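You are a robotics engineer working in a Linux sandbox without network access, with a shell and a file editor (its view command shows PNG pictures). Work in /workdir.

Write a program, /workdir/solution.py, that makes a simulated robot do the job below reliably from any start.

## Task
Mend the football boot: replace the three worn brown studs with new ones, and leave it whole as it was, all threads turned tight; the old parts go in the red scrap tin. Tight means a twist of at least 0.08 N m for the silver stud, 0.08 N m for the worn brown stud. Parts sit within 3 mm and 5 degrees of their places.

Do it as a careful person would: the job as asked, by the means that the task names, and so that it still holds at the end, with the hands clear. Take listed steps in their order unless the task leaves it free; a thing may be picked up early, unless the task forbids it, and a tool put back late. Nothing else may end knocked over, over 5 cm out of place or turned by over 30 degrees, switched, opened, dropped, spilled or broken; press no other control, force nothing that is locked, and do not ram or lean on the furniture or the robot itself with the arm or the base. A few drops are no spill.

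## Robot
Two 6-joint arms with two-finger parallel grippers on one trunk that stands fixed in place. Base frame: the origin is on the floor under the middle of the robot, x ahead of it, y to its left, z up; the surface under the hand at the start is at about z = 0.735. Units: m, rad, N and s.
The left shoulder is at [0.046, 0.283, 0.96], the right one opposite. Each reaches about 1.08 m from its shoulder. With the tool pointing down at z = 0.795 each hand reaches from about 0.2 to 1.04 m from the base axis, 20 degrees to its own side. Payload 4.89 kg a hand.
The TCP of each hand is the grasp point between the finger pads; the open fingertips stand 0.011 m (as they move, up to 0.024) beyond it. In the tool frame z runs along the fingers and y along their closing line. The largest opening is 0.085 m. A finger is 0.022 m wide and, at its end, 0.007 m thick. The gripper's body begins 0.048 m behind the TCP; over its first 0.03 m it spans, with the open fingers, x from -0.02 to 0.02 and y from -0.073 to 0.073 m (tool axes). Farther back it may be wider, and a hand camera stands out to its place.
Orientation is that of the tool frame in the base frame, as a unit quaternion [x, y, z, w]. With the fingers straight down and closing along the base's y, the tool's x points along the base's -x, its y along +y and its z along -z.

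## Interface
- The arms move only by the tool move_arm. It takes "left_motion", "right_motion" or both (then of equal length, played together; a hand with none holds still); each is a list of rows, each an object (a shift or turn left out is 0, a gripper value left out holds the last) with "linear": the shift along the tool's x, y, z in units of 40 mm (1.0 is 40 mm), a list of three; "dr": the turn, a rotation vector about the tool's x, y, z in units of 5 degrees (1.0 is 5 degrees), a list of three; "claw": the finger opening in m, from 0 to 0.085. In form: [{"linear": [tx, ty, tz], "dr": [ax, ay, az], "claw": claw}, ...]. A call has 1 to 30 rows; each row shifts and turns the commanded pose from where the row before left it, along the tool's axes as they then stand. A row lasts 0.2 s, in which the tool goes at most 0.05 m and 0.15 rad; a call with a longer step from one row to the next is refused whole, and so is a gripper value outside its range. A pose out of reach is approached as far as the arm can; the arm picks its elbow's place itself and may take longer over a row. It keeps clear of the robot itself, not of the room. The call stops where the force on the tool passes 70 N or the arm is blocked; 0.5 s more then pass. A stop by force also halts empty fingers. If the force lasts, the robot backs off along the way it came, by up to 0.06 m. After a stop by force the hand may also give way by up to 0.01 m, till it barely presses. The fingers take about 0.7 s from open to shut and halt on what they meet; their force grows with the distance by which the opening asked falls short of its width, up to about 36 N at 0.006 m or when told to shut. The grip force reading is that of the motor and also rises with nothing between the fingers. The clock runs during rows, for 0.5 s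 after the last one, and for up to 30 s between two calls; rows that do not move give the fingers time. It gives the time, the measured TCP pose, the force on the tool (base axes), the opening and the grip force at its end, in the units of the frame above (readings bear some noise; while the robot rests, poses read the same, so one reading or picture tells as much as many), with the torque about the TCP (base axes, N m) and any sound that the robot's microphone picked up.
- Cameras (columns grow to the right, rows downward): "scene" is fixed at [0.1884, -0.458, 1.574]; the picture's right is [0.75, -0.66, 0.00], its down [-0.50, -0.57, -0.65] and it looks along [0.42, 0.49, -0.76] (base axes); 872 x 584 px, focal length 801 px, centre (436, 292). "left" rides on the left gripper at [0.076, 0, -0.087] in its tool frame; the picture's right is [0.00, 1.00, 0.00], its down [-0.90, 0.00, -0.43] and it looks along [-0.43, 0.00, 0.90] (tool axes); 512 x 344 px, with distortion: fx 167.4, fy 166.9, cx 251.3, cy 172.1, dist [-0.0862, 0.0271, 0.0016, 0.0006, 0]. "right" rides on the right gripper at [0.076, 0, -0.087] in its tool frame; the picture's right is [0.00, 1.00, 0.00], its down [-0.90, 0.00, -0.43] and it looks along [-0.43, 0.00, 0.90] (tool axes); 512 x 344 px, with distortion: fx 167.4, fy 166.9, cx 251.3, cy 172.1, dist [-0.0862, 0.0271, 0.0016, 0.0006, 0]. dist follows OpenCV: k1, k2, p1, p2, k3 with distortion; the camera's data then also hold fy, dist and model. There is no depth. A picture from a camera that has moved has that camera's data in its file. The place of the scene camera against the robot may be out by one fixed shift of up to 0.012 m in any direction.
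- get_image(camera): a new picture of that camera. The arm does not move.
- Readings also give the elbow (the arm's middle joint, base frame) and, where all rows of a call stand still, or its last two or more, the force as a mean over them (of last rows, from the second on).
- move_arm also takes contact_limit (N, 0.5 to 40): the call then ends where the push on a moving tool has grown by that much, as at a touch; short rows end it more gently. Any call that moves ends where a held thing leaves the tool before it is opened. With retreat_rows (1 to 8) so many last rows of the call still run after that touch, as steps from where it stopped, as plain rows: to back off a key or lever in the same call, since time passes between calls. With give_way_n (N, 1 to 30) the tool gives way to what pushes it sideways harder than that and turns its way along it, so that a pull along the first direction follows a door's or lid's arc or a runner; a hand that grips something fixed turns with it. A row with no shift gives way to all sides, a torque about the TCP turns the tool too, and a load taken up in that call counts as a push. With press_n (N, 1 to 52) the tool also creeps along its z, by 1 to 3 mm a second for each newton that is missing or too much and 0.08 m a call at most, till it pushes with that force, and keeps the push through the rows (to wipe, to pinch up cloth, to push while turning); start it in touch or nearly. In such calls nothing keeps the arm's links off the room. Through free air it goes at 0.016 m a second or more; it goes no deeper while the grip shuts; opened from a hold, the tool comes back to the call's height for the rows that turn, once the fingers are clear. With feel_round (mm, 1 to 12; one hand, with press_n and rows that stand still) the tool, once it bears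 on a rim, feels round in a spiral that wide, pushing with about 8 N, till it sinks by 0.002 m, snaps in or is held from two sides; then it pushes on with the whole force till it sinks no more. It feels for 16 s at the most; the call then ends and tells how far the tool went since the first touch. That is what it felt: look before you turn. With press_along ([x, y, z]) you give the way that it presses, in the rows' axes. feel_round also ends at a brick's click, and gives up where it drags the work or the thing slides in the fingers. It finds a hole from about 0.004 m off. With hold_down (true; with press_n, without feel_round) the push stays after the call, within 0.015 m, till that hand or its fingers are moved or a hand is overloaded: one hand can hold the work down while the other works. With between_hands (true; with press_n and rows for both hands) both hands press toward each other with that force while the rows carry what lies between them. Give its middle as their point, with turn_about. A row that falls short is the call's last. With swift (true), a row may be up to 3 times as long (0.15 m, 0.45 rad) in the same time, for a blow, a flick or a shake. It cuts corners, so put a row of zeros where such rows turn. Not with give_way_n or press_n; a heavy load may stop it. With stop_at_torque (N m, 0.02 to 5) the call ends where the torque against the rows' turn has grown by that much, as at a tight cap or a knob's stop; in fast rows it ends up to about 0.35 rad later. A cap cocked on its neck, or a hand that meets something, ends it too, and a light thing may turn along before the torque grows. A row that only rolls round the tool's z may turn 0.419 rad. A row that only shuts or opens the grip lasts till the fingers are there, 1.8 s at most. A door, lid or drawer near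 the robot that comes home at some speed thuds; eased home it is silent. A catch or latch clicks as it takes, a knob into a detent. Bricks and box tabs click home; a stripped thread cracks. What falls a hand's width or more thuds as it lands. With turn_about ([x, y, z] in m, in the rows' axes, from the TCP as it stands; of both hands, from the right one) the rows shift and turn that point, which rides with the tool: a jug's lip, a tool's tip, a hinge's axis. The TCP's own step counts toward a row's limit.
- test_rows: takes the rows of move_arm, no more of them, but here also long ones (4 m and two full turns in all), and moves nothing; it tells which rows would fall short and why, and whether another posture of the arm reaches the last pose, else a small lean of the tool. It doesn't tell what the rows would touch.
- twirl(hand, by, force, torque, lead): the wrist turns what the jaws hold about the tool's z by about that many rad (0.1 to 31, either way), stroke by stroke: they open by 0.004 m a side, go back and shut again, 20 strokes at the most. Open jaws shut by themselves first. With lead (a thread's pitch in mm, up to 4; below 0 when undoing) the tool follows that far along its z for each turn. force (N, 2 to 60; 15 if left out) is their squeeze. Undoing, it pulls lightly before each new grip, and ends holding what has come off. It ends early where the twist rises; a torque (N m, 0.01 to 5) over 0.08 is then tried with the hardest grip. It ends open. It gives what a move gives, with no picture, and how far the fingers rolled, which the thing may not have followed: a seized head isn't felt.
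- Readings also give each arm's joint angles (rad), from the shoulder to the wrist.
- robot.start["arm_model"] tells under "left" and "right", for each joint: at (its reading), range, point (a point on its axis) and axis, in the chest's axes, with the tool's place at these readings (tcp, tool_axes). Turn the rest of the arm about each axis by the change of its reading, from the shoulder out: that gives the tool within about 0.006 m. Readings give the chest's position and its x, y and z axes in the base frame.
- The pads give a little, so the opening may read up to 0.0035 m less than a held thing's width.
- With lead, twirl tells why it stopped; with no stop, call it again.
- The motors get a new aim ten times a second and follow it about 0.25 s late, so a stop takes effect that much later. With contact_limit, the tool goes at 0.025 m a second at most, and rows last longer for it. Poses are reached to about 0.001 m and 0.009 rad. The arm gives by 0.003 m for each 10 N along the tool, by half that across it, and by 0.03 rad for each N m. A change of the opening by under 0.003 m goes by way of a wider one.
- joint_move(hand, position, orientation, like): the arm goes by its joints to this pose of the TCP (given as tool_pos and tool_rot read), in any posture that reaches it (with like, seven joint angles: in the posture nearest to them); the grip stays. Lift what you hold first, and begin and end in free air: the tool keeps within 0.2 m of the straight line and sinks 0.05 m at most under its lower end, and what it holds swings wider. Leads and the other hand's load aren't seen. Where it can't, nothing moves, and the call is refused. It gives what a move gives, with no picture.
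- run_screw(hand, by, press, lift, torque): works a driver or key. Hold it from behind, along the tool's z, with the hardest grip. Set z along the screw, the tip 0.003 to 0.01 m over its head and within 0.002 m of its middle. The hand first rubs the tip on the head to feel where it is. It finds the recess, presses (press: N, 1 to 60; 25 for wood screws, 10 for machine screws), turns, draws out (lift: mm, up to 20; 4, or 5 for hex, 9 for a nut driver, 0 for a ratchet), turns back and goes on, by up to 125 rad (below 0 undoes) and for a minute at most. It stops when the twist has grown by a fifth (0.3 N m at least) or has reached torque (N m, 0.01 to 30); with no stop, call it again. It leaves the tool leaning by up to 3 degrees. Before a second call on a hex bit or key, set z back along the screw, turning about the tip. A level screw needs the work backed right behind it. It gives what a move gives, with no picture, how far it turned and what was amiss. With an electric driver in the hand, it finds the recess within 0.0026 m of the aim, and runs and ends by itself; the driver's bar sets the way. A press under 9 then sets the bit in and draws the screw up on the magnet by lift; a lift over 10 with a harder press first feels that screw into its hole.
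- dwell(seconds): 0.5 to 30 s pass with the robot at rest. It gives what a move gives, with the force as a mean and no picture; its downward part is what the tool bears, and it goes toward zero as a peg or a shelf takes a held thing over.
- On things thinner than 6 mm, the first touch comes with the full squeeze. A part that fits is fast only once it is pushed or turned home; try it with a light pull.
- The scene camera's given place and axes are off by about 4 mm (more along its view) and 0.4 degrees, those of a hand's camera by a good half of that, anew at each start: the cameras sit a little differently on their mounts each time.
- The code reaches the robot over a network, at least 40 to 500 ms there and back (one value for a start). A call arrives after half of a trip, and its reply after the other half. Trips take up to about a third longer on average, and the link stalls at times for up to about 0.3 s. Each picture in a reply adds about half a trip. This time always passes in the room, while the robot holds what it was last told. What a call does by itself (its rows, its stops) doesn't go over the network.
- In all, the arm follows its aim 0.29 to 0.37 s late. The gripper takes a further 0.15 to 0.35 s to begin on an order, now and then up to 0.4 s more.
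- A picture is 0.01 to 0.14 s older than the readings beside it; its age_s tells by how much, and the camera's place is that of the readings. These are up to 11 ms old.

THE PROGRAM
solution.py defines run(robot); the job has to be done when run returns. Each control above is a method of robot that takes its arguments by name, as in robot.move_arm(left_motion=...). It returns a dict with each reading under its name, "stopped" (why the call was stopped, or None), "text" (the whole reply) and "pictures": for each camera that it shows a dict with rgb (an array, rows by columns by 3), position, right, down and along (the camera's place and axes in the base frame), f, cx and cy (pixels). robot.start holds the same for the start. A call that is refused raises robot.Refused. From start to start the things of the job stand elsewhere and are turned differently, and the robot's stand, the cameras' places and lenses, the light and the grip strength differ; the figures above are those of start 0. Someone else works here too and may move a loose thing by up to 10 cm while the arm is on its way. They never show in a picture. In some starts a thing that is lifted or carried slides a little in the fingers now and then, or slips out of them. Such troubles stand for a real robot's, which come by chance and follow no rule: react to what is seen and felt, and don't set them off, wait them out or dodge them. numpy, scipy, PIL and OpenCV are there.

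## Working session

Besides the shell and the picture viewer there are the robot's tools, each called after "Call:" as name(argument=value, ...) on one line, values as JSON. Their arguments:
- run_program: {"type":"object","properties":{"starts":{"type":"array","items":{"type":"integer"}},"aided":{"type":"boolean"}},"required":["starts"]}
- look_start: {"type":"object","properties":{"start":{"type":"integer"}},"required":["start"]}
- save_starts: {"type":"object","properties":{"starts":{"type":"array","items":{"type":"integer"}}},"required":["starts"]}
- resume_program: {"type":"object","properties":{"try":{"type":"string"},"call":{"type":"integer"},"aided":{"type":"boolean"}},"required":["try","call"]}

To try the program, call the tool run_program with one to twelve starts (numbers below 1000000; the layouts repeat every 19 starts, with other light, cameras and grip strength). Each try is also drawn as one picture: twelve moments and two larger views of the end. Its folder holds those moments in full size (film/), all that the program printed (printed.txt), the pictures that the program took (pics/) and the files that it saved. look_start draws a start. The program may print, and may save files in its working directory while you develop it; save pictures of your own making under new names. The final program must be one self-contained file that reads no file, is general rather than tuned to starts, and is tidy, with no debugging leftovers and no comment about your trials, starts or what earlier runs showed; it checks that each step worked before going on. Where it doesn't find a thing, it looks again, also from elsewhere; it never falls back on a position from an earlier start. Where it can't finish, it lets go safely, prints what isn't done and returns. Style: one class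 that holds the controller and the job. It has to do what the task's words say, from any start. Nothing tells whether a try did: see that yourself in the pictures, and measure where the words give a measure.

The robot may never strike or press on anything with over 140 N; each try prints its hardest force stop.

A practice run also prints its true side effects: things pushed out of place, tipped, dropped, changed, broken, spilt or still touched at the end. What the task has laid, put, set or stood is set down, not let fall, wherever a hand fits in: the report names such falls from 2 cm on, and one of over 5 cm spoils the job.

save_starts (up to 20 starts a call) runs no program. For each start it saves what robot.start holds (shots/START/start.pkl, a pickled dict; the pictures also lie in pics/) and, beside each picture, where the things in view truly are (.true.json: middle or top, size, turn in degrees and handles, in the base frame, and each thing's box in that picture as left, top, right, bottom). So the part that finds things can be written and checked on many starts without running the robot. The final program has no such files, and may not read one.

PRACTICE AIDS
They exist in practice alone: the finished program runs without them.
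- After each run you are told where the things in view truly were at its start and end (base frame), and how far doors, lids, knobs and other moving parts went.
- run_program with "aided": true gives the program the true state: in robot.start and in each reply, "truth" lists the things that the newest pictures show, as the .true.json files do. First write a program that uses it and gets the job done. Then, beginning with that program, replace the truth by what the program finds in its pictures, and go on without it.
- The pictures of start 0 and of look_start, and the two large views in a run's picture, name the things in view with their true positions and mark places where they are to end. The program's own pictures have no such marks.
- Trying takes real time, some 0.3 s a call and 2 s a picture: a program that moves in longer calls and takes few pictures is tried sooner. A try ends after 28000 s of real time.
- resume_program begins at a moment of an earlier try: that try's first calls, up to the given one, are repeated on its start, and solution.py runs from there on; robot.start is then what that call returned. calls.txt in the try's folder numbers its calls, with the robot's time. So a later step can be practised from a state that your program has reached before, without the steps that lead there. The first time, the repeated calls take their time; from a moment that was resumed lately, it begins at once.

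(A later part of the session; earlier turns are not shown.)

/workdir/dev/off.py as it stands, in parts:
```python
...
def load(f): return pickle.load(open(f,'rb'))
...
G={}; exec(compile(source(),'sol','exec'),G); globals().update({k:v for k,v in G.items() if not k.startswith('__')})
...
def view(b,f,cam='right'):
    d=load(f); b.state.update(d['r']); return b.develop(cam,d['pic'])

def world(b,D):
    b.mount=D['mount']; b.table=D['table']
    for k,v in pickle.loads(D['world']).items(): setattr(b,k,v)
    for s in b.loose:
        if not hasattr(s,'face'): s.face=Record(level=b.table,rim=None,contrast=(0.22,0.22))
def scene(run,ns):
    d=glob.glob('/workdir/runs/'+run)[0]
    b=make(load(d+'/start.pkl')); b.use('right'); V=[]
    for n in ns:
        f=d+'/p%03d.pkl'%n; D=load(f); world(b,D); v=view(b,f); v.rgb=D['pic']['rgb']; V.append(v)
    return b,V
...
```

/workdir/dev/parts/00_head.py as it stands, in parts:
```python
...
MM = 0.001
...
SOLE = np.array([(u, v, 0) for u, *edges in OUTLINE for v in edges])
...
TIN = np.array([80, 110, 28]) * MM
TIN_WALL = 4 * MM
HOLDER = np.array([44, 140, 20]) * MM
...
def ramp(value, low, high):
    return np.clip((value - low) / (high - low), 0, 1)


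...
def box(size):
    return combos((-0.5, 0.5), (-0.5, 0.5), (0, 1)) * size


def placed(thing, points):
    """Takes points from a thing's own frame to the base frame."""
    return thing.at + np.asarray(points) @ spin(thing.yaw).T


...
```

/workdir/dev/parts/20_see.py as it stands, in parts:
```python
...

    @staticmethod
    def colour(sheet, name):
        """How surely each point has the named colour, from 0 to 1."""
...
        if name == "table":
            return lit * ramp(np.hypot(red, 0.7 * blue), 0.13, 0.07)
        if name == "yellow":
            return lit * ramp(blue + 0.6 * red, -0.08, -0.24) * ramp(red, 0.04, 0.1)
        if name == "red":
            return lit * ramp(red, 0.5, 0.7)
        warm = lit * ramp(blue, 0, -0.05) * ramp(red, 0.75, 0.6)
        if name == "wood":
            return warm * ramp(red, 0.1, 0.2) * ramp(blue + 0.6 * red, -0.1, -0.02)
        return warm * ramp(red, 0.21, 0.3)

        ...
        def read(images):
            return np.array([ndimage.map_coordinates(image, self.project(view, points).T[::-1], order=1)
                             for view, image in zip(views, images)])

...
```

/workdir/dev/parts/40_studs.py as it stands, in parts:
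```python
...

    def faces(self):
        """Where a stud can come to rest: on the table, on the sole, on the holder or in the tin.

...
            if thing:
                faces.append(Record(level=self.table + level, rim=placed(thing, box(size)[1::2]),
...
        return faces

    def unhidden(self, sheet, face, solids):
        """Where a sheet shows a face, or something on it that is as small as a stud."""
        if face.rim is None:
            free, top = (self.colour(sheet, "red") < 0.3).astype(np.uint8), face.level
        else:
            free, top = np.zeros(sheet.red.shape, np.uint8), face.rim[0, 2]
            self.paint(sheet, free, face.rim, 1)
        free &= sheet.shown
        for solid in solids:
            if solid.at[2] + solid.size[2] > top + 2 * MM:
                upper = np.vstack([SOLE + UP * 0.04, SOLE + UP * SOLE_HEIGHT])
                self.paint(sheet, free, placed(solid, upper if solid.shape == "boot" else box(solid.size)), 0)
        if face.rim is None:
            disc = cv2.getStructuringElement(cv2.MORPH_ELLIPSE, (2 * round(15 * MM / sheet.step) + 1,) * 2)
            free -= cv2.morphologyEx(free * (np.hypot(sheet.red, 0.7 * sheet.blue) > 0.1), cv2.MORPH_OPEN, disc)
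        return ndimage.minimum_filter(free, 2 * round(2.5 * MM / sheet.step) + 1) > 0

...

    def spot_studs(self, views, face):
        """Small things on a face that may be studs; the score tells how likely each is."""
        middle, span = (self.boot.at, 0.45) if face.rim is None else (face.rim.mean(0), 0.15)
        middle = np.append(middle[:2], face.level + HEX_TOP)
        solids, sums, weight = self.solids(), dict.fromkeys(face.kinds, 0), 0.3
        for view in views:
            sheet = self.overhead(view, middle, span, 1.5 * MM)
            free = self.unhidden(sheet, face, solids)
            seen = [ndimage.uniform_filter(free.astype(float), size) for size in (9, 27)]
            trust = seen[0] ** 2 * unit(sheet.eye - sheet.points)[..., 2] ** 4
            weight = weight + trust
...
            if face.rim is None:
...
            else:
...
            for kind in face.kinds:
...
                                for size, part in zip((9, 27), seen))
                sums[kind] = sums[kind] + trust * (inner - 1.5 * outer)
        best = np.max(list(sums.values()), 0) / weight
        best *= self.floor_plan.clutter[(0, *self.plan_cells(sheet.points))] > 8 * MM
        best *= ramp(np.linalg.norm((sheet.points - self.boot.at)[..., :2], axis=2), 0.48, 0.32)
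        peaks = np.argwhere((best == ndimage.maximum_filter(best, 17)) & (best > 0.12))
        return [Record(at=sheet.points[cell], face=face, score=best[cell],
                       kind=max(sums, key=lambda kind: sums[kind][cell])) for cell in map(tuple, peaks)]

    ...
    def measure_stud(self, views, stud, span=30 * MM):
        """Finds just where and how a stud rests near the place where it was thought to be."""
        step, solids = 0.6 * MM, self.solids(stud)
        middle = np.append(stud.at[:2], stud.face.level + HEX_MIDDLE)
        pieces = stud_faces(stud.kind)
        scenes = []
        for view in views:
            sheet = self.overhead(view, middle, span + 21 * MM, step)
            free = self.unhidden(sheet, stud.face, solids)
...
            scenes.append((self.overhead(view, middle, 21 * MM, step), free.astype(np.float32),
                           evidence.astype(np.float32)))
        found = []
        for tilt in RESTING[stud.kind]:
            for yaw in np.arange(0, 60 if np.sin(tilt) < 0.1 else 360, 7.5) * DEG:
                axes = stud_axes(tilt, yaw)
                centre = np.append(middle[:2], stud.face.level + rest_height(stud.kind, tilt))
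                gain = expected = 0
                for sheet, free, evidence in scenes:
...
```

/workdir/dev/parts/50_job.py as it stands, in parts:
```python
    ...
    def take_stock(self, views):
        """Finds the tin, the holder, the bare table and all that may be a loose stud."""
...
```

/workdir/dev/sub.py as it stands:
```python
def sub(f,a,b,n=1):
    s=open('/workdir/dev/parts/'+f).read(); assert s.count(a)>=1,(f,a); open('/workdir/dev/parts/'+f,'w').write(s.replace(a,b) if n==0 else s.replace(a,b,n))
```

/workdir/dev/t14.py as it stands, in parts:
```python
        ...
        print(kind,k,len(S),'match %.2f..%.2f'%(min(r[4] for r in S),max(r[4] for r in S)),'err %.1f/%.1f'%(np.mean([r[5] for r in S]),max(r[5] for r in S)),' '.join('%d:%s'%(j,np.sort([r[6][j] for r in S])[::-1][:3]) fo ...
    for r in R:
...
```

```bash
cd /workdir/dev; python3 - <<'E'
from sub import *
f='40_studs.py'
s=open('parts/'+f).read(); a=s.index('    def faces'); b=s.index('    def unhidden')
s=s[:a]+'''    def faces(self):
        """Where a stud can come to rest: on the table, on the sole, on the holder or in the tin.

        The contrast is how a silver stud differs from the face in red and in blue."""
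        both = "silver", "brown"
        faces = [Record(level=self.table, rim=None, contrast=(0.22, 0.22), kinds=both),
                 Record(level=self.boot.at[2], rim=placed(self.boot, SOLE), contrast=(0.25, 0.6), kinds=both)]
        for thing, size, level, contrast in ((self.holder, HOLDER, HOLDER[2], (-0.3, 0.3)),
                                             (self.tin, TIN, TIN_WALL, (-0.7, 0.7))):
            if thing:
                faces.append(Record(level=self.table + level, rim=placed(thing, box(size)[1::2]),
                                    contrast=contrast, kinds=["silver"]))
        return faces

'''+s[b:]
a=s.index('    def stands_out'); b=s.index('    def spot_studs')
s=s[:a]+'''    @staticmethod
    def off_tint(sheet, face, free):
        """Red and blue against the surface close by, in parts of the face's contrast."""
        size = 2 * round(18 * MM / sheet.step) + 1
        layers = np.dstack([sheet.red, sheet.blue, (sheet.light - 4) / 2])
        layers[~free] = np.median(layers[free], 0) if free.any() else 0
        usual = cv2.medianBlur((128 + 100 * layers).clip(0, 255).round().astype(np.uint8), size) / 100 - 1.28
        red, blue, light = np.moveaxis(layers - usual, 2, 0)
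        if face.rim is not None:
            # Black lines and holes are grey too.
            blue = blue * ramp(light, -0.35, -0.2)
        return red / face.contrast[0], blue / face.contrast[1]

'''+s[b:]
s=s.replace('''            for kind in face.kinds:
                evidence = np.minimum(GS[4] * self.stands_out(sheet, free, kind), 1)
                inner, outer = (ndimage.uniform_filter(evidence, size) / (part + 0.05)
''','''            red, blue = self.off_tint(sheet, face, free)
            if face.rim is None:
                silver = ramp(np.minimum(red, 2 * blue), 0.1, 0.55)
            else:
                silver = ramp(np.maximum(red * (face.contrast[0] < 0), blue), 0.3, 0.8)
            evidence = {"silver": silver, "brown": free * self.colour(sheet, "brown")}
            for kind in face.kinds:
                inner, outer = (ndimage.uniform_filter(evidence[kind], size) / (part + 0.05)
''')
s=s.replace('''            evidence = self.stands_out(sheet, free, stud.kind)
''','''            evidence = ramp(np.hypot(*np.maximum(self.off_tint(sheet, stud.face, free), 0)), 0.09, 1)
''')
open('parts/'+f,'w').write(s)
sub('20_see.py',''',
                      grey=-self.table_tint[view.camera])''',')')
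sub('00_head.py','GS=[0.06,0.7,-0.7,-0.4,1.4]\n','')
s=open('off.py').read().replace("Record(level=b.table,rim=None)","Record(level=b.table,rim=None,contrast=(0.22,0.22))"); open('off.py','w').write(s)
s=open('t14.py').read().replace("    if len(sys.argv)>1: G['GS'][:]=eval(sys.argv[1])\n","").replace(" H['GS'][:]=G['GS'];","")
s+='''    for r in R:
        top=max(r[6],key=lambda j:r[6][j]*(0.96 if j==108 else 1))
        if r[0]=='silver' and (top!=r[1] or r[4]<0.5): print(r[:5],top)
'''
open('t14.py','w').write(s)
E
cat > t22.py <<'E'
from off import *
def stock(run,ns,wn):
    b,V=scene(run,ns); world(b,load('../runs/%s/p%03d.pkl'%(run,wn))); b.take_stock(V)
    print(run,ns[0],[(s.kind[0],(s.at*1000).round().astype(int).tolist(),round(float(s.score),2)) for s in b.loose]); return b,V
stock('020_start99',[35,36,37,38],38); stock('020_start99',range(39,51),50)
stock('020_start111',[35,36,37,38],38); stock('020_start111',range(53,65),64)
b,V=scene('020_start111',[39,40,41]); st=Record(at=np.array([0.59,-0.066,0.77]),kind='silver',face=b.faces()[2]); print(b.measure_stud(V,st))
# mounted silver studs as stand-ins for loose ones on the sole
for run in ('020_start100','020_start95','020_start96','020_start102'):
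    b,V=scene(run,range(1,6)); world(b,load('../runs/%s/p006.pkl'%run)); b.take_stock(V); keep=b.sockets
    print(run,[(s.kind[0],round(float(s.score),2)) for s in b.loose if s.face.rim is not None],end=' ')
    b.sockets=[]; b.loose=[]; print([(s.kind[0],round(float(s.score),2)) for s in b.spot_studs(V,b.faces()[1])])
E
(python3 t14.py > o14.txt 2>&1 &) ; python3 t22.py; sleep 100; cat o14.txt
```

```text
020_start99 35 [('s', [595, 162, 748], 0.45), ('b', [618, -265, 748], 0.25), ('s', [772, 132, 748], 0.43), ('s', [790, -115, 748], 0.43), ('b', [657, -132, 857], 0.21), ('b', [657, 51, 857], 0.16), ('b', [677, 23, 857], 0.4), ('s', [658, -213, 752], 0.48), ('s', [691, -211, 752], 0.37)]
020_start99 39 [('s', [595, 162, 748], 0.46), ('b', [616, -265, 748], 0.19), ('s', [772, 132, 748], 0.47), ('s', [790, -117, 748], 0.42), ('s', [653, 68, 857], 0.14), ('b', [657, -132, 857], 0.17), ('b', [657, 51, 857], 0.2), ('s', [663, -9, 857], 0.27), ('b', [677, 24, 857], 0.17), ('s', [657, -213, 752], 0.46), ('s', [691, -211, 752], 0.33)]
020_start111 35 [('b', [518, -466, 748], 0.28), ('s', [598, -96, 748], 0.4), ('s', [673, -6, 748], 0.25), ('s', [537, -298, 857], 0.13), ('s', [555, -132, 857], 0.14), ('b', [556, -331, 857], 0.21), ('b', [558, -150, 857], 0.17), ('s', [589, -68, 768], 0.39), ('s', [481, -337, 752], 0.12), ('s', [484, -308, 752], 0.2), ('s', [502, -335, 752], 0.13)]
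020_start111 53 [('b', [520, -466, 748], 0.24), ('s', [596, -97, 748], 0.47), ('s', [673, -4, 748], 0.31), ('s', [537, -298, 857], 0.13), ('b', [558, -331, 857], 0.18), ('b', [558, -150, 857], 0.16), ('s', [582, -126, 857], 0.13), ('b', [609, -279, 857], 0.15), ('s', [618, -219, 857], 0.13), ('s', [587, -67, 768], 0.43), ('s', [481, -337, 752], 0.19), ('s', [484, -308, 752], 0.26), ('s', [504, -335, 752], 0.19)]
namespace(at=array([ 0.59, -0.07,  0.77]), tilt=np.float64(3.141592653589793), yaw=np.float64(0.6544984694978736), gain=np.float32(982.86145), match=np.float32(0.7959473))
020_start100 [('b', 0.53), ('s', 0.15)] [('s', 0.45), ('b', 0.41), ('b', 0.53), ('s', 0.4), ('s', 0.43), ('b', 0.5)]
020_start95 [('b', 0.53), ('s', 0.14)] [('s', 0.43), ('b', 0.45), ('b', 0.53), ('s', 0.41), ('s', 0.47), ('b', 0.48)]
020_start96 [('b', 0.52)] [('s', 0.48), ('b', 0.43), ('b', 0.52), ('s', 0.46), ('s', 0.52), ('b', 0.48)]
020_start102 [('b', 0.55)] [('s', 0.48), ('b', 0.43), ('b', 0.55), ('s', 0.43), ('s', 0.46), ('b', 0.49)]
```

```bash
cd /workdir/dev; wc -l parts/*.py; cat o14.txt | tail -40; cat parts/00_head.py parts/10_class.py
```

```text
  192 parts/00_head.py
  198 parts/10_class.py
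  176 parts/20_see.py
  134 parts/30_room.py
  120 parts/40_studs.py
   86 parts/50_job.py
  225 parts/60_work.py
  105 parts/70_mend.py
    3 parts/90_run.py
 1239 total
brown 41 2 match 0.93..0.94 err 1.0/1.1 
brown 90 7 match 0.84..0.92 err 1.0/1.5 
brown 180 8 match 0.87..0.92 err 0.8/1.3 
silver 0 60 match 0.69..0.88 err 0.9/1.8 41:[1.02 1.01 1.  ] 108:[0.95 0.95 0.95] 90:[0.91 0.9  0.89] 180:[0.89 0.87 0.83]
silver 41 2 match 0.62..0.85 err 1.3/1.7 90:[0.99 0.76] 108:[0.95 0.78] 180:[0.85 0.6 ]
silver 90 46 match 0.49..0.90 err 1.1/2.0 108:[1.06 1.02 1.01] 41:[0.94 0.93 0.92]
silver 108 12 match 0.53..0.85 err 1.3/2.2 90:[0.94 0.9  0.9 ] 41:[0.96 0.93 0.91]
silver 180 1 match 0.84..0.84 err 0.8/0.8 
('silver', 90, 'start100', 34, np.float32(0.49096754)) 108
('silver', 0, 'start111', 18, np.float32(0.78844696)) 41
('silver', 0, 'start111', 25, np.float32(0.7176051)) 41
('silver', 0, 'start95', 27, np.float32(0.72212934)) 41
"""Mends the football boot: the worn brown studs go into the scrap tin, new ones are screwed in."""
from types import SimpleNamespace as Record

import cv2
import numpy as np
from scipy import ndimage, optimize, spatial
from scipy.spatial.transform import Rotation

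MM = 0.001
DEG = np.pi / 180
UP = np.array([0.0, 0.0, 1.0])
TABLE = 0.735

# The boot on its last, in mm along it (towards the toe) and across it.
SOLE_HEIGHT = 109.3 * MM
OUTLINE = np.array([(-133, -1, 1), (-128, -20, 20), (-118, -29, 30), (-100, -35, 36), (-80, -36, 37),
                    (-35, -37, 35), (0, -43, 40), (20, -45, 45), (50, -47, 49), (70, -44, 49),
                    (90, -37, 45), (110, -24, 36), (124, -7, 23), (130, 7, 9)]) * MM
SOLE = np.array([(u, v, 0) for u, *edges in OUTLINE for v in edges])
UPPER = spatial.ConvexHull(SOLE[:, :2] * (1.02, 1)).equations
SOCKETS = np.array([(-98, 21, 0), (-98, -21, 0), (24, 29, 0), (24, -29, 0),
                    (80, 28, 0), (80, -22, 0)]) * MM
WAIST = np.array([-35, 0, 0]) * MM
BOSS = 3 * MM
PLATE_AT = np.array([-70, 0, 0]) * MM
PLATES = np.array([(112, 96, 9), (24, 134, 9)]) * MM
TIN = np.array([80, 110, 28]) * MM
TIN_WALL = 4 * MM
HOLDER = np.array([44, 140, 20]) * MM
STOREYS = np.arange(0, 281, 20) * MM

# A stud, measured along its axis from the end of its shank.
SHANK = 5.4 * MM
HEX_MIDDLE = 9.2 * MM
HEX_TOP = 13 * MM
LENGTH = {"silver": 22.4 * MM, "brown": 15.5 * MM}
FLATS = 16 * MM
PITCH = 0.8 * MM / (2 * np.pi)
UPRIGHT, LEANING, LEVEL, ON_CONE, HEAD_DOWN = np.array([0, 41, 90, 108, 180]) * DEG
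RESTING = {"silver": (UPRIGHT, LEANING, LEVEL, ON_CONE, HEAD_DOWN),
           "brown": (UPRIGHT, LEANING, LEVEL, HEAD_DOWN)}

FINGERTIP = 23.5 * MM
PAD = 11 * MM
CAMERA = np.array([76, 0, -87]) * MM
SWING = 0.47
GRIP_HEIGHT = 30.8 * MM
OPEN = 27 * MM
STROKE = 300 * DEG
THREAD = 2140 * DEG
TIGHT = 0.18

WORN = 3
TRIES = 4
LIKELY = 0.25
SEARCH_RINGS = (0.16, 0.3, 0.1)


def rot(vector):
    return Rotation.from_rotvec(vector).as_matrix()


def spin(angle):
    """Turns about z, one for each angle."""
    return rot(np.multiply.outer(angle, UP))


def tool_axes(yaw, pitch=0.0):
    """Fingers down and the camera's side facing yaw; pitch lifts that side."""
    return spin(yaw) @ np.diag([1.0, -1.0, -1.0]) @ rot(np.multiply.outer(pitch, (0.0, 1.0, 0.0)))


def unit(vector):
    return vector / np.linalg.norm(vector, axis=-1, keepdims=True)


def wrap(angle, period=2 * np.pi):
    return (angle + period / 2) % period - period / 2


def combos(*ranges):
    """All combinations of the given values, one to a row."""
    return np.stack(np.meshgrid(*ranges, indexing="ij"), -1).reshape(-1, len(ranges))


def ramp(value, low, high):
    return np.clip((value - low) / (high - low), 0, 1)


def ring(radius, height, count):
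    angle = np.arange(count) * 2 * np.pi / count
    return np.column_stack([radius * np.cos(angle), radius * np.sin(angle), np.full(count, height)])


def box(size):
    return combos((-0.5, 0.5), (-0.5, 0.5), (0, 1)) * size


def placed(thing, points):
    """Takes points from a thing's own frame to the base frame."""
    return thing.at + np.asarray(points) @ spin(thing.yaw).T


def within(thing, points):
    """Takes points from the base frame to a thing's own."""
    return (points - thing.at) @ spin(thing.yaw)


def block(at, yaw, size, shape="box"):
    return Record(at=np.array(at, float), yaw=yaw, size=np.array(size, float), shape=shape)


def off_boot(local):
    """How far points in the boot's frame lie outside its outline; negative within."""
    return (local[..., :2] @ UPPER[:, :2].T + UPPER[:, 2]).max(-1)


def distance(solid, points):
    """How far points lie outside an upright solid; negative within."""
    local = within(solid, points)
    x, y = np.abs(local[..., 0]) - solid.size[0] / 2, np.abs(local[..., 1]) - solid.size[1] / 2
    if solid.shape == "boot":
        side = off_boot(local) - 2 * MM
    elif solid.shape == "round":
        side = np.hypot(local[..., 0], local[..., 1]) - solid.size[0] / 2
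    elif solid.shape == "hollow":
        side = np.abs(np.maximum(x, y) + TIN_WALL / 2) - TIN_WALL / 2
    else:
        side = np.where((x > 0) & (y > 0), np.hypot(x, y), np.maximum(x, y))
    over = local[..., 2] - solid.size[2]
    return np.where((side > 0) & (over > 0), np.hypot(side, over), np.maximum(side, over))


def stud_faces(kind):
    """Corners, faces and normals of a stud's shank, hexagon and cone, about the hexagon's middle."""
    top = 4.9 * MM if kind == "silver" else 6 * MM
    pieces = []
    for (r0, z0), (r1, z1), count in (((2.5 * MM, 0), (2.5 * MM, SHANK), 12),
                                      ((9.2 * MM, SHANK), (9.2 * MM, HEX_TOP), 6),
                                      ((7.2 * MM, HEX_TOP), (top, LENGTH[kind]), 18)):
        corners = np.vstack([ring(r0, z0 - HEX_MIDDLE, count), ring(r1, z1 - HEX_MIDDLE, count)])
        low = np.arange(count)
        sides = np.column_stack([np.roll(low, 1), low, low + count, np.roll(low, 1) + count])
        edges = np.diff(corners[sides], axis=1)
        normals = np.vstack([-UP, UP, unit(np.cross(edges[:, 0], edges[:, 1]))])
        pieces.append((corners, [low, low + count, *sides], normals))
    return pieces


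def stud_corners(kind):
    return np.vstack([corners for corners, _, _ in stud_faces(kind)])


def stud_axes(tilt, yaw):
    """Axes of a stud that rests with its cone tilted towards yaw; x runs through two corners."""
    return spin(yaw) @ rot((0, tilt, 0)) @ spin(np.pi / 2)


def rest_height(kind, tilt):
    """How high the middle of a resting stud's hexagon is."""
    return -(stud_corners(kind) @ stud_axes(tilt, 0)[2]).min()


def pad_reach(gap):
    """How far the fingertips stand beyond the TCP."""
    return np.interp(gap, (0.016, 0.03, 0.05, 0.085), (FINGERTIP, 0.0231, 0.021, 0.011))


def gripper_parts(gap):
    """The fingers, the body and the camera as convex clouds of points in the tool frame."""
    g, tip = gap / 2 / MM, pad_reach(gap) / MM
    # Two cross-sections of each part: z, x from, x to, y from, y to.
    halves = [((tip, -11, 11, g, g + 7), (tip - 7, -11, 11, g, g + 7)),
              ((tip - 7, -11, 11, g, g + 14), (tip - 40, -11, 11, g, g + 14)),
              ((tip - 40, -13, 13, g, g + 16), (tip - 48, -14, 14, g, g + 33)),
              ((tip - 48, -14, 14, g, g + 33), (tip - 63, -20, 20, g, g + 37)),
              ((tip - 63, -20, 20, 0, g + 37), (-75, -20, 20, 0, 63 + g / 4)),
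              ((-75, -20, 20, 0, 63 + g / 4), (-106, -31, 31, 0, 45)),
              ((-106, -38, 38, 0, 38), (-190, -42, 42, 0, 42)),
              ((-87, -55, -31, 0, 17), (-125, -55, -31, 0, 17)),
              ((-87, 85, 88, 0, 12), (-97, 65, 93, 0, 12)),
              ((-97, 65, 93, 0, 12), (-111, 68, 99, 0, 12)),
              ((-111, 68, 99, 0, 12), (-125, 37, 80, 0, 12))]
    mix = combos(np.linspace(0, 1, 4), np.linspace(0, 1, 4), np.linspace(0, 1, 3))
    parts = []
    for near, far in np.array(halves):
        z, x0, x1, y0, y1 = (near + mix[:, :1] * (far - near)).T
        cloud = np.column_stack([x0 + mix[:, 1] * (x1 - x0), y0 + mix[:, 2] * (y1 - y0), z]) * MM
        parts += [cloud, cloud * (1, -1, 1)]
    return parts


class Cobbler:
    def __init__(self, robot):
        self.robot = robot
        self.state = dict(robot.start)
        self.arms = {hand: self.measure_arm(hand) for hand in ("left", "right")}
        self.hand = self.arm = self.aim = None
        self.mount = np.zeros(6)
        self.table_tint = {}
        self.table = TABLE
        self.boot = self.tin = self.holder = self.floor_plan = None
        self.sockets, self.loose, self.scrap, self.missed = [], [], [], []
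        self.searches = {"silver": 0, "brown": 0, "tin": 0}
        self.held = None
        self.unsure = self.checked = False

    # ---- The arm

    def measure_arm(self, hand):
        """Reads the lengths of an arm's links from its model."""
        model = self.state["arm_model"][hand]
        chest, axes = np.array(self.state["chest position"]), np.array(self.state["chest axes"])
        point, axis = chest + model["point"] @ axes, model["axis"] @ axes
        tcp, tool = chest + model["tcp"] @ axes, (model["tool_axes"] @ axes).T
        length = (tcp - point[5]) @ tool[:, 2]
        wrist = tcp - length * tool[:, 2]
        upper, fore, link = (np.linalg.norm(np.cross(a - b, axis[1])) for a, b in
                             ((point[1], point[3]), (point[3], point[4]), (point[5], wrist)))
        arm = Record(base=point[0], offset=(wrist - point[0]) @ axis[1], reach=upper + fore,
                     link=link, length=length, sense=np.sign(axis[6] @ tool[:, 2]), zero=0.0,
                     limit=model["range"][6][1] - 0.06)
        arm.zero = arm.sense * model["at"][6] - self.posture(tcp, tool, arm).roll
        return arm

    def posture(self, position, axes, arm=None):
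        """The reach to spare, the wrist's roll and the places of the wrist joints at tool poses."""
        arm = arm or self.arm
        wrist = position - arm.length * axes[..., 2]
        x, y, _ = np.moveaxis(wrist - arm.base, -1, 0)
        radius = np.sqrt(np.maximum(x * x + y * y - arm.offset ** 2, 1e-6))
        heading = np.arctan2(y, x) - np.arctan2(arm.offset, radius)
        side = np.stack([-np.sin(heading), np.cos(heading), 0 * heading], -1)
        link = unit(np.cross(axes[..., 2], side))
        knee = wrist - arm.link * link
        forearm = knee - arm.offset * side
        roll = np.arctan2((link * axes[..., 1]).sum(-1), -(link * axes[..., 0]).sum(-1))
        return Record(spare=arm.reach - np.linalg.norm(forearm - arm.base, axis=-1),
                      roll=wrap(arm.zero + roll), joints=np.stack([wrist, knee, forearm], -2))

    def feasible(self, position, axes):
        posture = self.posture(position, axes)
        return (posture.spare > 3 * MM) & (np.abs(posture.roll) < self.arm.limit)

    def rolled(self, position, roll):
        """Axes with the fingers straight down and the wrist at the given roll."""
        return tool_axes(0) @ spin(roll - self.posture(position, tool_axes(0)).roll)

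    def leaned(self, position, axes):
        """Leans the tool back towards the shoulder as far as it takes to reach a position."""
        hinge = unit(np.cross(position - self.arm.base, UP))
        for _ in range(25):
            if self.posture(position, axes).spare > 5 * MM:
                break
            axes = rot(2 * DEG * hinge) @ axes
        return axes

    def use(self, hand):
        self.hand, self.arm = hand, self.arms[hand]
        self.aim = self.pose()

    def reading(self, name):
        return np.array(self.state[f"{self.hand}_{name}"])

    def pose(self, hand=None):
        hand = hand or self.hand
        return (np.array(self.state[hand + "_tool_pos"]),
                Rotation.from_quat(self.state[hand + "_tool_rot"]).as_matrix())

    def path(self, start, goal, step=45 * MM):
        """Poses from one to another, rolling the way that the wrist's range allows."""
        swing = np.cross(start[1][:, 2], goal[1][:, 2])
        sine = np.linalg.norm(swing)
        swing *= np.arctan2(sine, start[1][:, 2] @ goal[1][:, 2]) / max(sine, 1e-9)
        twist = Rotation.from_matrix((rot(swing) @ start[1]).T @ goal[1]).as_rotvec()[2]
        allowed = self.posture(*goal).roll - self.posture(*start).roll
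        twist = allowed + wrap(twist - allowed)
        shift = goal[0] - start[0]
        count = int(max(np.linalg.norm(shift) / step, np.hypot(np.linalg.norm(swing), twist) / 0.14)) + 1
        return [(start[0] + shift * part, rot(swing * part) @ start[1] @ spin(twist * part))
                for part in np.arange(1, count + 1) / count]

    def follow(self, poses, claw=None, **options):
        """Runs through poses. Returns why the arm stopped early, if it did."""
        for first in range(0, len(poses), 30):
            start, rows = self.aim, []
            for position, axes in poses[first:first + 30]:
                turn = Rotation.from_matrix(self.aim[1].T @ axes).as_rotvec()
                rows.append({"linear": ((position - self.aim[0]) @ self.aim[1] / 0.04).tolist(),
                             "dr": (turn / (5 * DEG)).tolist()})
                self.aim = position, axes
            if claw is not None:
                rows[0]["claw"] = claw
            try:
                self.state.update(self.robot.move_arm(**{self.hand + "_motion": rows}, **options))
            except self.robot.Refused as reason:
                self.aim = start
                raise RuntimeError(f"a move was refused: {reason}") from reason
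            stopped, reached = self.state["stopped"], self.pose()
            way = self.aim[0] - start[0]
            if stopped and "row's line" in stopped and way.any():
                self.aim = start[0] + way * ((reached[0] - start[0]) @ way) / (way @ way), reached[1]
            elif stopped or np.linalg.norm(reached[0] - self.aim[0]) > 9 * MM:
                self.aim = reached
            if self.held and (self.reading("finger_gap") < 0.25 * FLATS or "left the tool" in str(stopped)):
                self.held = None
                raise RuntimeError("the stud slipped out of the fingers")
            if stopped:
                return stopped
        return None

    def move(self, position, axes=None, step=45 * MM, **options):
        goal = position, self.aim[1] if axes is None else axes
        return self.follow(self.path(self.aim, goal, step), **options)

    def shift(self, rise, step=45 * MM, **options):
        return self.move(self.aim[0] + UP * rise, step=step, **options)

    def trim(self, position, **options):
        """Takes out what is left of the arm's error."""
        for gain in (1.0, 0.7, 0.7):
            error = position - self.pose()[0]
            if np.linalg.norm(error) < 0.7 * MM or self.move(self.aim[0] + gain * error, **options):
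                break

    def lower(self, position, rise):
        """Comes down on a position from rise above it. Returns the height left if it touches."""
        for left in np.linspace(rise, 0, int(rise / (16 * MM)) + 2)[1:]:
            self.trim(np.append(position[:2], self.pose()[0][2]))
            drop = position[2] + left - self.pose()[0][2]
            if self.shift(drop, step=3 * MM, contact_limit=2.5):
                return self.pose()[0][2] - position[2]
        return None

    def roll(self, angle, rise=0.0, step=0.41, **options):
        """Turns about the tool's axis; positive tightens a thread."""
        position, axes = self.aim
        count = int(abs(angle) / step) + 1
        return self.follow([(position - axes[:, 2] * rise * part, axes @ spin(angle * part))
                            for part in np.arange(1, count + 1) / count], **options)

    def grip(self, gap):
        self.follow([self.aim], claw=gap)
        return self.reading("finger_gap")

    def feel(self, name, count=1):
        """The mean of a reading's upward part while the arm rests."""
        values = []
        for _ in range(count):
            self.state.update(self.robot.dwell(seconds=0.5))
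            values.append(self.reading(name)[2])
        return np.mean(values)

    def pads(self):
        """The place between the ends of the pads."""
        position, axes = self.pose()
        return position + axes[:, 2] * (FINGERTIP - 3 * MM)

    def travel(self, position, axes, claw=None):
        """Goes to a pose: straight if the way is clear, else up, across and down."""
        gap = max(claw or 0.0, self.reading("finger_gap"))
        goal = position, axes
        route = self.path(self.aim, goal, 10 * MM)
        if self.feasible(*map(np.array, zip(*route))).all() and self.room(route, gap).min() > 12 * MM:
            legs = [goal]
        else:
            for height in self.table + np.arange(180, 340, 30) * MM:
                ends = [np.append(place[:2], max(place[2], height)) for place in (self.aim[0], position)]
                legs = [(ends[0], self.leaned(ends[0], self.aim[1])), (ends[1], self.leaned(ends[1], axes))]
                if self.room(self.path(*legs, 10 * MM), gap).min() > 12 * MM:
                    break
            if legs[0][0][2] > self.aim[0][2] + MM:
                self.move(*legs[0])
            legs = legs[1:] + [goal] * int(legs[1][0][2] > position[2])
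        stopped = self.move(*legs[0], claw=claw)
        if not stopped and len(legs) > 1:
            stopped = self.move(*legs[1], step=15 * MM, contact_limit=6)
        if stopped or np.linalg.norm(self.pose()[0] - position) > 15 * MM:
            raise RuntimeError(f"the hand did not get where it was sent: {stopped}")

    def approach(self, position, axes, claw=None, but=None):
        """Goes to a pose from above, with care where it is tight. Returns as lower does."""
        rises = np.arange(20, 161, 10) * MM
        above = position + rises[:, None] * UP
        room = self.room([(place, axes) for place in above], claw or FLATS, but)
        reached = self.feasible(above, np.broadcast_to(axes, (len(above), 3, 3)))
        rise = rises[np.where(reached, np.minimum(room, 10 * MM), -1).argmax()]
        self.travel(position + rise * UP, axes, claw)
        return self.lower(position, rise)
```

```bash
cd /workdir/dev; cat parts/20_see.py parts/30_room.py
```

```text
    # ---- Pictures

    def develop(self, camera, picture):
        """Prepares a picture: its colours against the table's, and what the fingers hide."""
        light = np.log(cv2.GaussianBlur(picture["rgb"].astype(np.float32), (0, 0), 0.6) + 6)
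        view = Record(camera=camera, origin=np.array(picture["position"], float),
                      axes=np.column_stack([picture[key] for key in ("right", "down", "along")]),
                      focal=np.array([picture["f"], picture.get("fy", picture["f"])]),
                      centre=np.array([picture["cx"], picture["cy"]]),
                      dist=picture.get("dist", np.zeros(5)))
        shown = np.ones(light.shape[:2], np.uint8)
        if camera != "scene":
            position, axes = self.pose(camera)
            for part in gripper_parts(self.state[camera + "_finger_gap"])[:12]:
                pixels = self.project(view, position + part @ axes.T).clip(-2000, 2000)
                cv2.fillConvexPoly(shown, cv2.convexHull(pixels.astype(np.int32)), 0)
            shown = cv2.erode(shown, np.ones((15, 15), np.uint8))
        view.layers = np.dstack([light[..., 0] - light[..., 1], light[..., 2] - light[..., 1],
                                 light.mean(2), shown]).astype(np.float32)
        if camera not in self.table_tint:
            bright = view.layers[(shown > 0) & (view.layers[..., 2] > 4)][:, :2]
            greenish = bright[bright[:, 0] < np.percentile(bright[:, 0], 20)]
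            tint = np.median(greenish, 0)
            for _ in range(5):
                tint = np.median(bright[np.abs(bright - tint).max(1) < 0.06], 0)
            self.table_tint[camera] = tint
        view.layers[..., :2] -= self.table_tint[camera]
        return view

    def eye(self, view):
        """The camera's true place and axes."""
        if view.camera != self.hand:
            return view.origin, view.axes
        return view.origin + view.axes @ self.mount[:3], view.axes @ rot(self.mount[3:])

    def project(self, view, points):
        origin, axes = self.eye(view)
        local = (points - origin) @ axes
        depth = np.maximum(local[..., 2], 1e-4)
        x, y = (local[..., 0] / depth).clip(-9, 9), (local[..., 1] / depth).clip(-9, 9)
        k1, k2, p1, p2, k3 = view.dist
        r = np.minimum(x * x + y * y, 5)
        gain = 1 + r * (k1 + r * (k2 + r * k3))
        bent = np.stack([x * gain + 2 * p1 * x * y + p2 * (r + 2 * x * x),
                         y * gain + 2 * p2 * x * y + p1 * (r + 2 * y * y)], -1)
        return view.centre + view.focal * bent

    def overhead(self, view, middle, span, step):
        """The picture laid flat on the level plane through middle; rows run along x."""
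        ticks = np.arange(-span, span + step / 2, step)
        points = middle + combos(ticks, ticks, [0]).reshape(len(ticks), len(ticks), 3)
        pixels = self.project(view, points).astype(np.float32)
        layers = cv2.remap(view.layers, pixels[..., 0], pixels[..., 1], cv2.INTER_LINEAR)
        return Record(red=layers[..., 0], blue=layers[..., 1], light=layers[..., 2],
                      shown=layers[..., 3] > 0.99, points=points, step=step, eye=self.eye(view)[0])

    @staticmethod
    def colour(sheet, name):
        """How surely each point has the named colour, from 0 to 1."""
        red, blue, lit = sheet.red, sheet.blue, ramp(sheet.light, 2.6, 2.9) * sheet.shown
        if name == "table":
            return lit * ramp(np.hypot(red, 0.7 * blue), 0.13, 0.07)
        if name == "yellow":
            return lit * ramp(blue + 0.6 * red, -0.08, -0.24) * ramp(red, 0.04, 0.1)
        if name == "red":
            return lit * ramp(red, 0.5, 0.7)
        warm = lit * ramp(blue, 0, -0.05) * ramp(red, 0.75, 0.6)
        if name == "wood":
            return warm * ramp(red, 0.1, 0.2) * ramp(blue + 0.6 * red, -0.1, -0.02)
        return warm * ramp(red, 0.21, 0.3)

    @staticmethod
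    def cast(sheet, points):
        """The rows and columns of a sheet in which points appear."""
        corner, rays = sheet.points[0, 0], points - sheet.eye
        scale = (corner[2] - sheet.eye[2]) / np.minimum(rays[..., 2:], -0.01)
        return (sheet.eye[:2] + rays[..., :2] * scale - corner[:2]) / sheet.step

    def paint(self, sheet, image, points, value):
        """Fills the silhouette of a convex body."""
        cells = np.rint(16 * self.cast(sheet, points)[:, ::-1]).astype(np.int32)
        cv2.fillConvexPoly(image, cv2.convexHull(np.ascontiguousarray(cells)), value, shift=4)

    def covered(self, sheets, evidence, bodies):
        """The evidence that lies within the silhouettes of each convex body, as an area."""
        ways = ring(1, 0, 24)[:, :2]
        along = ((np.arange(6) + 0.5) / 6)[:, None]
        total = 0
        for sheet, votes in zip(sheets, evidence):
            shadow = self.cast(sheet, bodies)
            hull = np.take_along_axis(shadow, (shadow @ ways.T).argmax(1)[..., None], 1)
            edge = np.roll(hull, -1, 1) - hull
            rows, columns = np.moveaxis(hull[:, :, None] + along * edge[:, :, None], -1, 0)
            middle = 0 * rows + rows.mean((1, 2), keepdims=True)
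            running = np.pad(np.cumsum(votes, 0) - votes / 2, ((0, 0), (1, 1)))
            at_edge, at_middle = (ndimage.map_coordinates(running, [row, columns + 1], order=1, mode="nearest")
                                  for row in (rows, middle))
            total = total + ((at_edge - at_middle).mean(2) * edge[..., 1]).sum(1) * sheet.step ** 2
        return total

    def fit(self, sheets, evidence, body, seeds, stride):
        """Lays a convex body where it covers most evidence. Seeds are rows of x, y, z and yaw."""
        def best(poses):
            scores = np.concatenate([
                self.covered(sheets, evidence,
                             batch[:, None, :3] + body @ spin(batch[:, 3]).transpose(0, 2, 1))
                for batch in np.array_split(poses, len(poses) // 1000 + 1)])
            return poses[scores.argmax()], scores.max()

        pose, score = best(seeds)
        moves = combos((0, -1, 1), (0, -1, 1), [0], np.array([0, -1, 1]) / np.abs(body).max())
        while stride > 0.1 * MM:
            better, gain = best(pose + moves * stride)
            if gain > score + 1e-9:
                pose, score = better, gain
            else:
                stride /= 2
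        return Record(at=pose[:3], yaw=pose[3], score=score / len(sheets))

    def locate(self, views, name, body, middle, span):
        """Finds a large thing of the named colour whose foot is level with middle."""
        top = middle + UP * body[:, 2].max()
        sheets = [self.overhead(view, top, span, max(span / 200, MM)) for view in views]
        own = [self.colour(sheet, name) for sheet in sheets]
        other = [sheet.shown if name == "yellow" else self.colour(sheet, "table") for sheet in sheets]
        evidence = [mine - (1 - mine) * theirs for mine, theirs in zip(own, other)]
        skip = round(12 * MM / sheets[0].step)
        dense = ndimage.uniform_filter(np.sum(evidence, 0), 3 * skip)[::skip, ::skip].ravel()
        spots = sheets[0].points[::skip, ::skip].reshape(-1, 3)[np.argsort(-dense)[:300]]
        seeds = [(x, y, middle[2], yaw) for x, y, _ in spots for yaw in np.arange(0, 360, 15) * DEG]
        thing = self.fit(sheets, evidence, body, np.array(seeds), 8 * MM)
        thing.match = thing.score / cv2.contourArea(cv2.convexHull(body[:, :2].astype(np.float32)))
        return thing

    def find_boot(self, views, middle, span):
        return self.locate(views, "yellow", SOLE, np.append(middle[:2], self.table + SOLE_HEIGHT), span)

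    def calibrate(self, views):
        """Finds how the hand camera sits on its mount: all views must agree on the sole's lines."""
        local = combos(np.arange(-120, 121, 1.0), np.arange(-45, 46, 1.0), [0]) * MM
        inside = off_boot(local) < -12 * MM
        flat = np.linalg.norm(local[:, None] - SOCKETS, axis=2).min(1) > 16 * MM
        points = placed(self.boot, local[inside & flat])
        expected = np.repeat([2 * MM, 0.25 * DEG], 3)

        def read(images):
            return np.array([ndimage.map_coordinates(image, self.project(view, points).T[::-1], order=1)
                             for view, image in zip(views, images)])

        def disagreement(scaled, images, shown):
            self.mount = scaled * expected
            values = read(images) * shown
            values /= np.sqrt((values ** 2).sum(1) / (shown.sum(1) + 1))[:, None] + 1e-6
            mean = values.sum(0) / np.maximum(shown.sum(0), 1)
            return np.append((values - mean)[shown], 3 * scaled)

        lines = [cv2.morphologyEx(view.layers[..., 2].copy(), cv2.MORPH_BLACKHAT, np.ones((7, 7)))
                 for view in views]
        for blur in (3, 1):
            images = [ndimage.gaussian_filter(image.astype(float), blur) for image in lines]
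            shown = read([view.layers[..., 3] for view in views]) > 0.99
            answer = optimize.least_squares(disagreement, self.mount / expected, loss="soft_l1",
                                            f_scale=0.5, max_nfev=20, args=(images, shown))
            self.mount = answer.x * expected

    def find_brown(self, views, foot):
        """Measures a brown stud that stands near foot; match tells how much of it is there."""
        sheets = [self.overhead(view, foot + UP * HEX_TOP, 24 * MM, 0.5 * MM) for view in views]
        evidence = [2 * self.colour(sheet, "brown") - sheet.shown for sheet in sheets]
        body = stud_corners("brown") + UP * HEX_MIDDLE
        ticks = np.arange(-6, 7, 2) * MM
        seeds = combos(foot[0] + ticks, foot[1] + ticks, [foot[2]], np.arange(0, 60, 15) * DEG)
        stud = self.fit(sheets, evidence, body, seeds, MM)
        stud.match = stud.score / FLATS ** 2
        return stud

    # ---- Room for the hand

    def solids(self, but=None):
        """All known things as upright solids."""
        sole = self.table + SOLE_HEIGHT
        foot = Record(at=self.boot.at - UP * SOLE_HEIGHT, yaw=self.boot.yaw)
        solids = [block(foot.at, foot.yaw, (0.27, 0.1, SOLE_HEIGHT), "boot")]
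        solids += [block(placed(foot, PLATE_AT), foot.yaw, size) for size in PLATES]
        for socket in self.sockets:
            if socket is not but and socket.has:
                at = np.append(socket.at[:2], sole)
                solids += [block(at, 0, (19 * MM, 19 * MM, 12 * MM), "round"),
                           block(at, 0, (12 * MM, 12 * MM, LENGTH[socket.has] - 2 * MM), "round")]
        solids += [block(np.append(stud.at[:2], stud.face.level), 0, np.array([22, 22, 23]) * MM, "round")
                   for stud in self.loose if stud is not but]
        if self.holder:
            solids.append(block(self.holder.at, self.holder.yaw, HOLDER))
        if self.tin:
            solids.append(block(self.tin.at, self.tin.yaw, TIN, "hollow"))
        return solids

    def clearance(self, points, solids, caution=0.0):
        """Distance from the solids and, less the caution, from whatever else stands on the bench."""
        nearest = np.full(points.shape[:-1], 0.1)
        if self.floor_plan:
            height = points[..., 2] - self.table
            level = np.searchsorted(STOREYS, height).clip(1, len(STOREYS)) - 1
            beside = self.floor_plan.clutter[(level, *self.plan_cells(points))]
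            nearest = np.minimum(nearest, np.maximum(beside, height - STOREYS[-1]) - caution)
        for solid in solids:
            low = points[..., 2] < solid.at[2] + solid.size[2] + 0.06
            nearest[low] = np.minimum(nearest[low], distance(solid, points[low]))
        return nearest

    def plan_cells(self, points):
        cells = np.rint((points[..., :2] - self.floor_plan.corner) / self.floor_plan.step).astype(int)
        return tuple(np.moveaxis(cells.clip(0, len(self.floor_plan.bare) - 1), -1, 0))

    def room(self, poses, gap, but=None, caution=0.0):
        """The least clearance of hand and wrist at each pose; only the pads may near the table."""
        positions, axes = map(np.array, zip(*poses))
        parts = gripper_parts(gap)
        if self.held:
            parts.insert(0, self.held.at + ring(9 * MM, 0, 6))
        cloud = np.vstack(parts)
        points = positions[:, None] + cloud @ axes.transpose(0, 2, 1)
        joints = self.posture(positions, axes).joints
        solids = self.solids(but)
        return np.minimum.reduce([self.clearance(points, solids, caution).min(1),
                                  points[:, cloud[:, 2] < -10 * MM, 2].min(1) - self.table,
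                                  self.clearance(joints, solids).min(1) - 0.06,
                                  joints[..., 2].min(1) - self.table - 0.07,
                                  SWING - np.abs(joints[..., 1] - self.boot.at[1]).max(1)])

    def roomiest(self, stages, cost, but=None, ample=7 * MM):
        """Index and clearance of the choice with most room, less its cost; more than ample is no gain.

        Each stage holds a position and axes for every choice."""
        reached = np.all([self.feasible(*stage) for stage in stages], 0)
        order = [i for i in np.argsort(cost) if reached[i]]
        best, index, space = -np.inf, None, -np.inf
        for batch in np.array_split(order, len(order) // 40 + 1):
            if not len(batch) or ample - cost[batch[0]] <= best:
                break
            room = np.min([self.room(zip(at[batch], axes[batch]), OPEN, but) for at, axes in stages], 0)
            merit = np.minimum(room, ample) - cost[batch] + 20 * np.minimum(room - 2 * MM, 0)
            if merit.max() > best:
                best, index, space = merit.max(), batch[merit.argmax()], room[merit.argmax()]
        return index, space

    def roll_cost(self, positions, axes):
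        return 0.1 * MM * np.abs(self.posture(positions, axes).roll - self.posture(*self.aim).roll)

    def map_table(self, views):
        """Maps the bare table. Other large things are taken to rise as steeply as a propped leaflet."""
        middle = self.boot.at - UP * SOLE_HEIGHT
        sheets = [self.overhead(view, middle, 0.5, 2 * MM) for view in views]
        bare = np.max([self.colour(sheet, "table") for sheet in sheets], 0) > 0.5
        points, step, size = sheets[0].points, sheets[0].step, len(bare)
        known = ndimage.binary_fill_holes(np.min([distance(solid, points) for solid in self.solids()], 0) < 0.02)
        clutter = cv2.morphologyEx((~bare & ~known).astype(np.float32), cv2.MORPH_OPEN, np.ones((15, 15)))
        hidden = sum(cv2.warpAffine(clutter, cv2.getRotationMatrix2D((size // 2,) * 2, 0, 1 / part),
                                    clutter.shape) for part in np.linspace(0.005, 1, 200)) / 200
        height = 2 * hidden * np.linalg.norm(points - middle, axis=2)
        height = np.maximum(height, ndimage.maximum_filter(height, 9) - 20 * MM)

        def away(taken):
            return step * (ndimage.distance_transform_edt(~taken) - ndimage.distance_transform_edt(taken))

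        self.floor_plan = Record(corner=points[0, 0, :2], step=step,
                                 clutter=np.array([away(height > level + MM) for level in STOREYS]),
                                 bare=away(ndimage.binary_opening(~bare, np.ones((2, 2)))))

    def viewpoints(self, target, count, but=None, heights=(0.045, 0.085, 0.165), pitches=(20, 0, -20, -35)):
        """Poses close to a place from which the camera sees it from different sides."""
        aims = np.array([(-0.22, -0.49, 1), (-0.22, 0.49, 1), (0.1, 0, 1)])
        yaw, which, height, pitch = combos(np.arange(0, 360, 15) * DEG, range(len(aims)), heights,
                                           np.array(pitches) * DEG).T
        axes = tool_axes(yaw, pitch)
        rays = -unit(np.einsum("nij,nj->ni", axes, aims[which.astype(int)]))
        away = (height + axes[:, 2] @ CAMERA) / rays[:, 2]
        positions = target + rays * away[:, None] - axes @ CAMERA
        sight = target + rays[:, None] * np.linspace(0.018, away, 40).T[..., None]
        view = np.minimum(self.clearance(sight, self.solids(but)).min(1), 10 * MM)
        good = self.feasible(positions, axes)
        if good.any():
            good[good] = self.room(zip(positions[good], axes[good]), FLATS * bool(self.held), caution=0.02) > 9 * MM
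        merit = 200 * view - 10 * away - 0.5 * np.abs(pitch) - 2 * ramp(rays[:, 2], 0.8, 0.55)
        chosen, roll, last = [], self.posture(positions, axes).roll, self.posture(*self.aim).roll
        for _ in range(count if good.any() else 0):
            apart = np.min([np.linalg.norm(rays - rays[i], axis=1) for i in chosen] or [0], 0)
            score = merit + 3 * np.minimum(apart, 0.75) - 0.1 * np.abs(roll - last)
            chosen.append(np.where(good, score, -np.inf).argmax())
            last = roll[chosen[-1]]
        return [(positions[i], axes[i]) for i in chosen]

    def snap(self, camera=None):
        camera = camera or self.hand
        self.state.update(self.robot.get_image(camera=camera))
        return self.develop(camera, self.state["pictures"][camera])

    def look_at(self, target, count, but=None, **choices):
        poses = self.viewpoints(target, count, but, **choices)
        if not poses:
            raise RuntimeError("there is no room for a closer look")
        return self.views_from(poses)

    def views_from(self, poses):
        views = []
        for position, axes in poses:
            self.travel(position, axes, None if self.held else 0.0)
            views.append(self.snap())
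        return views
```

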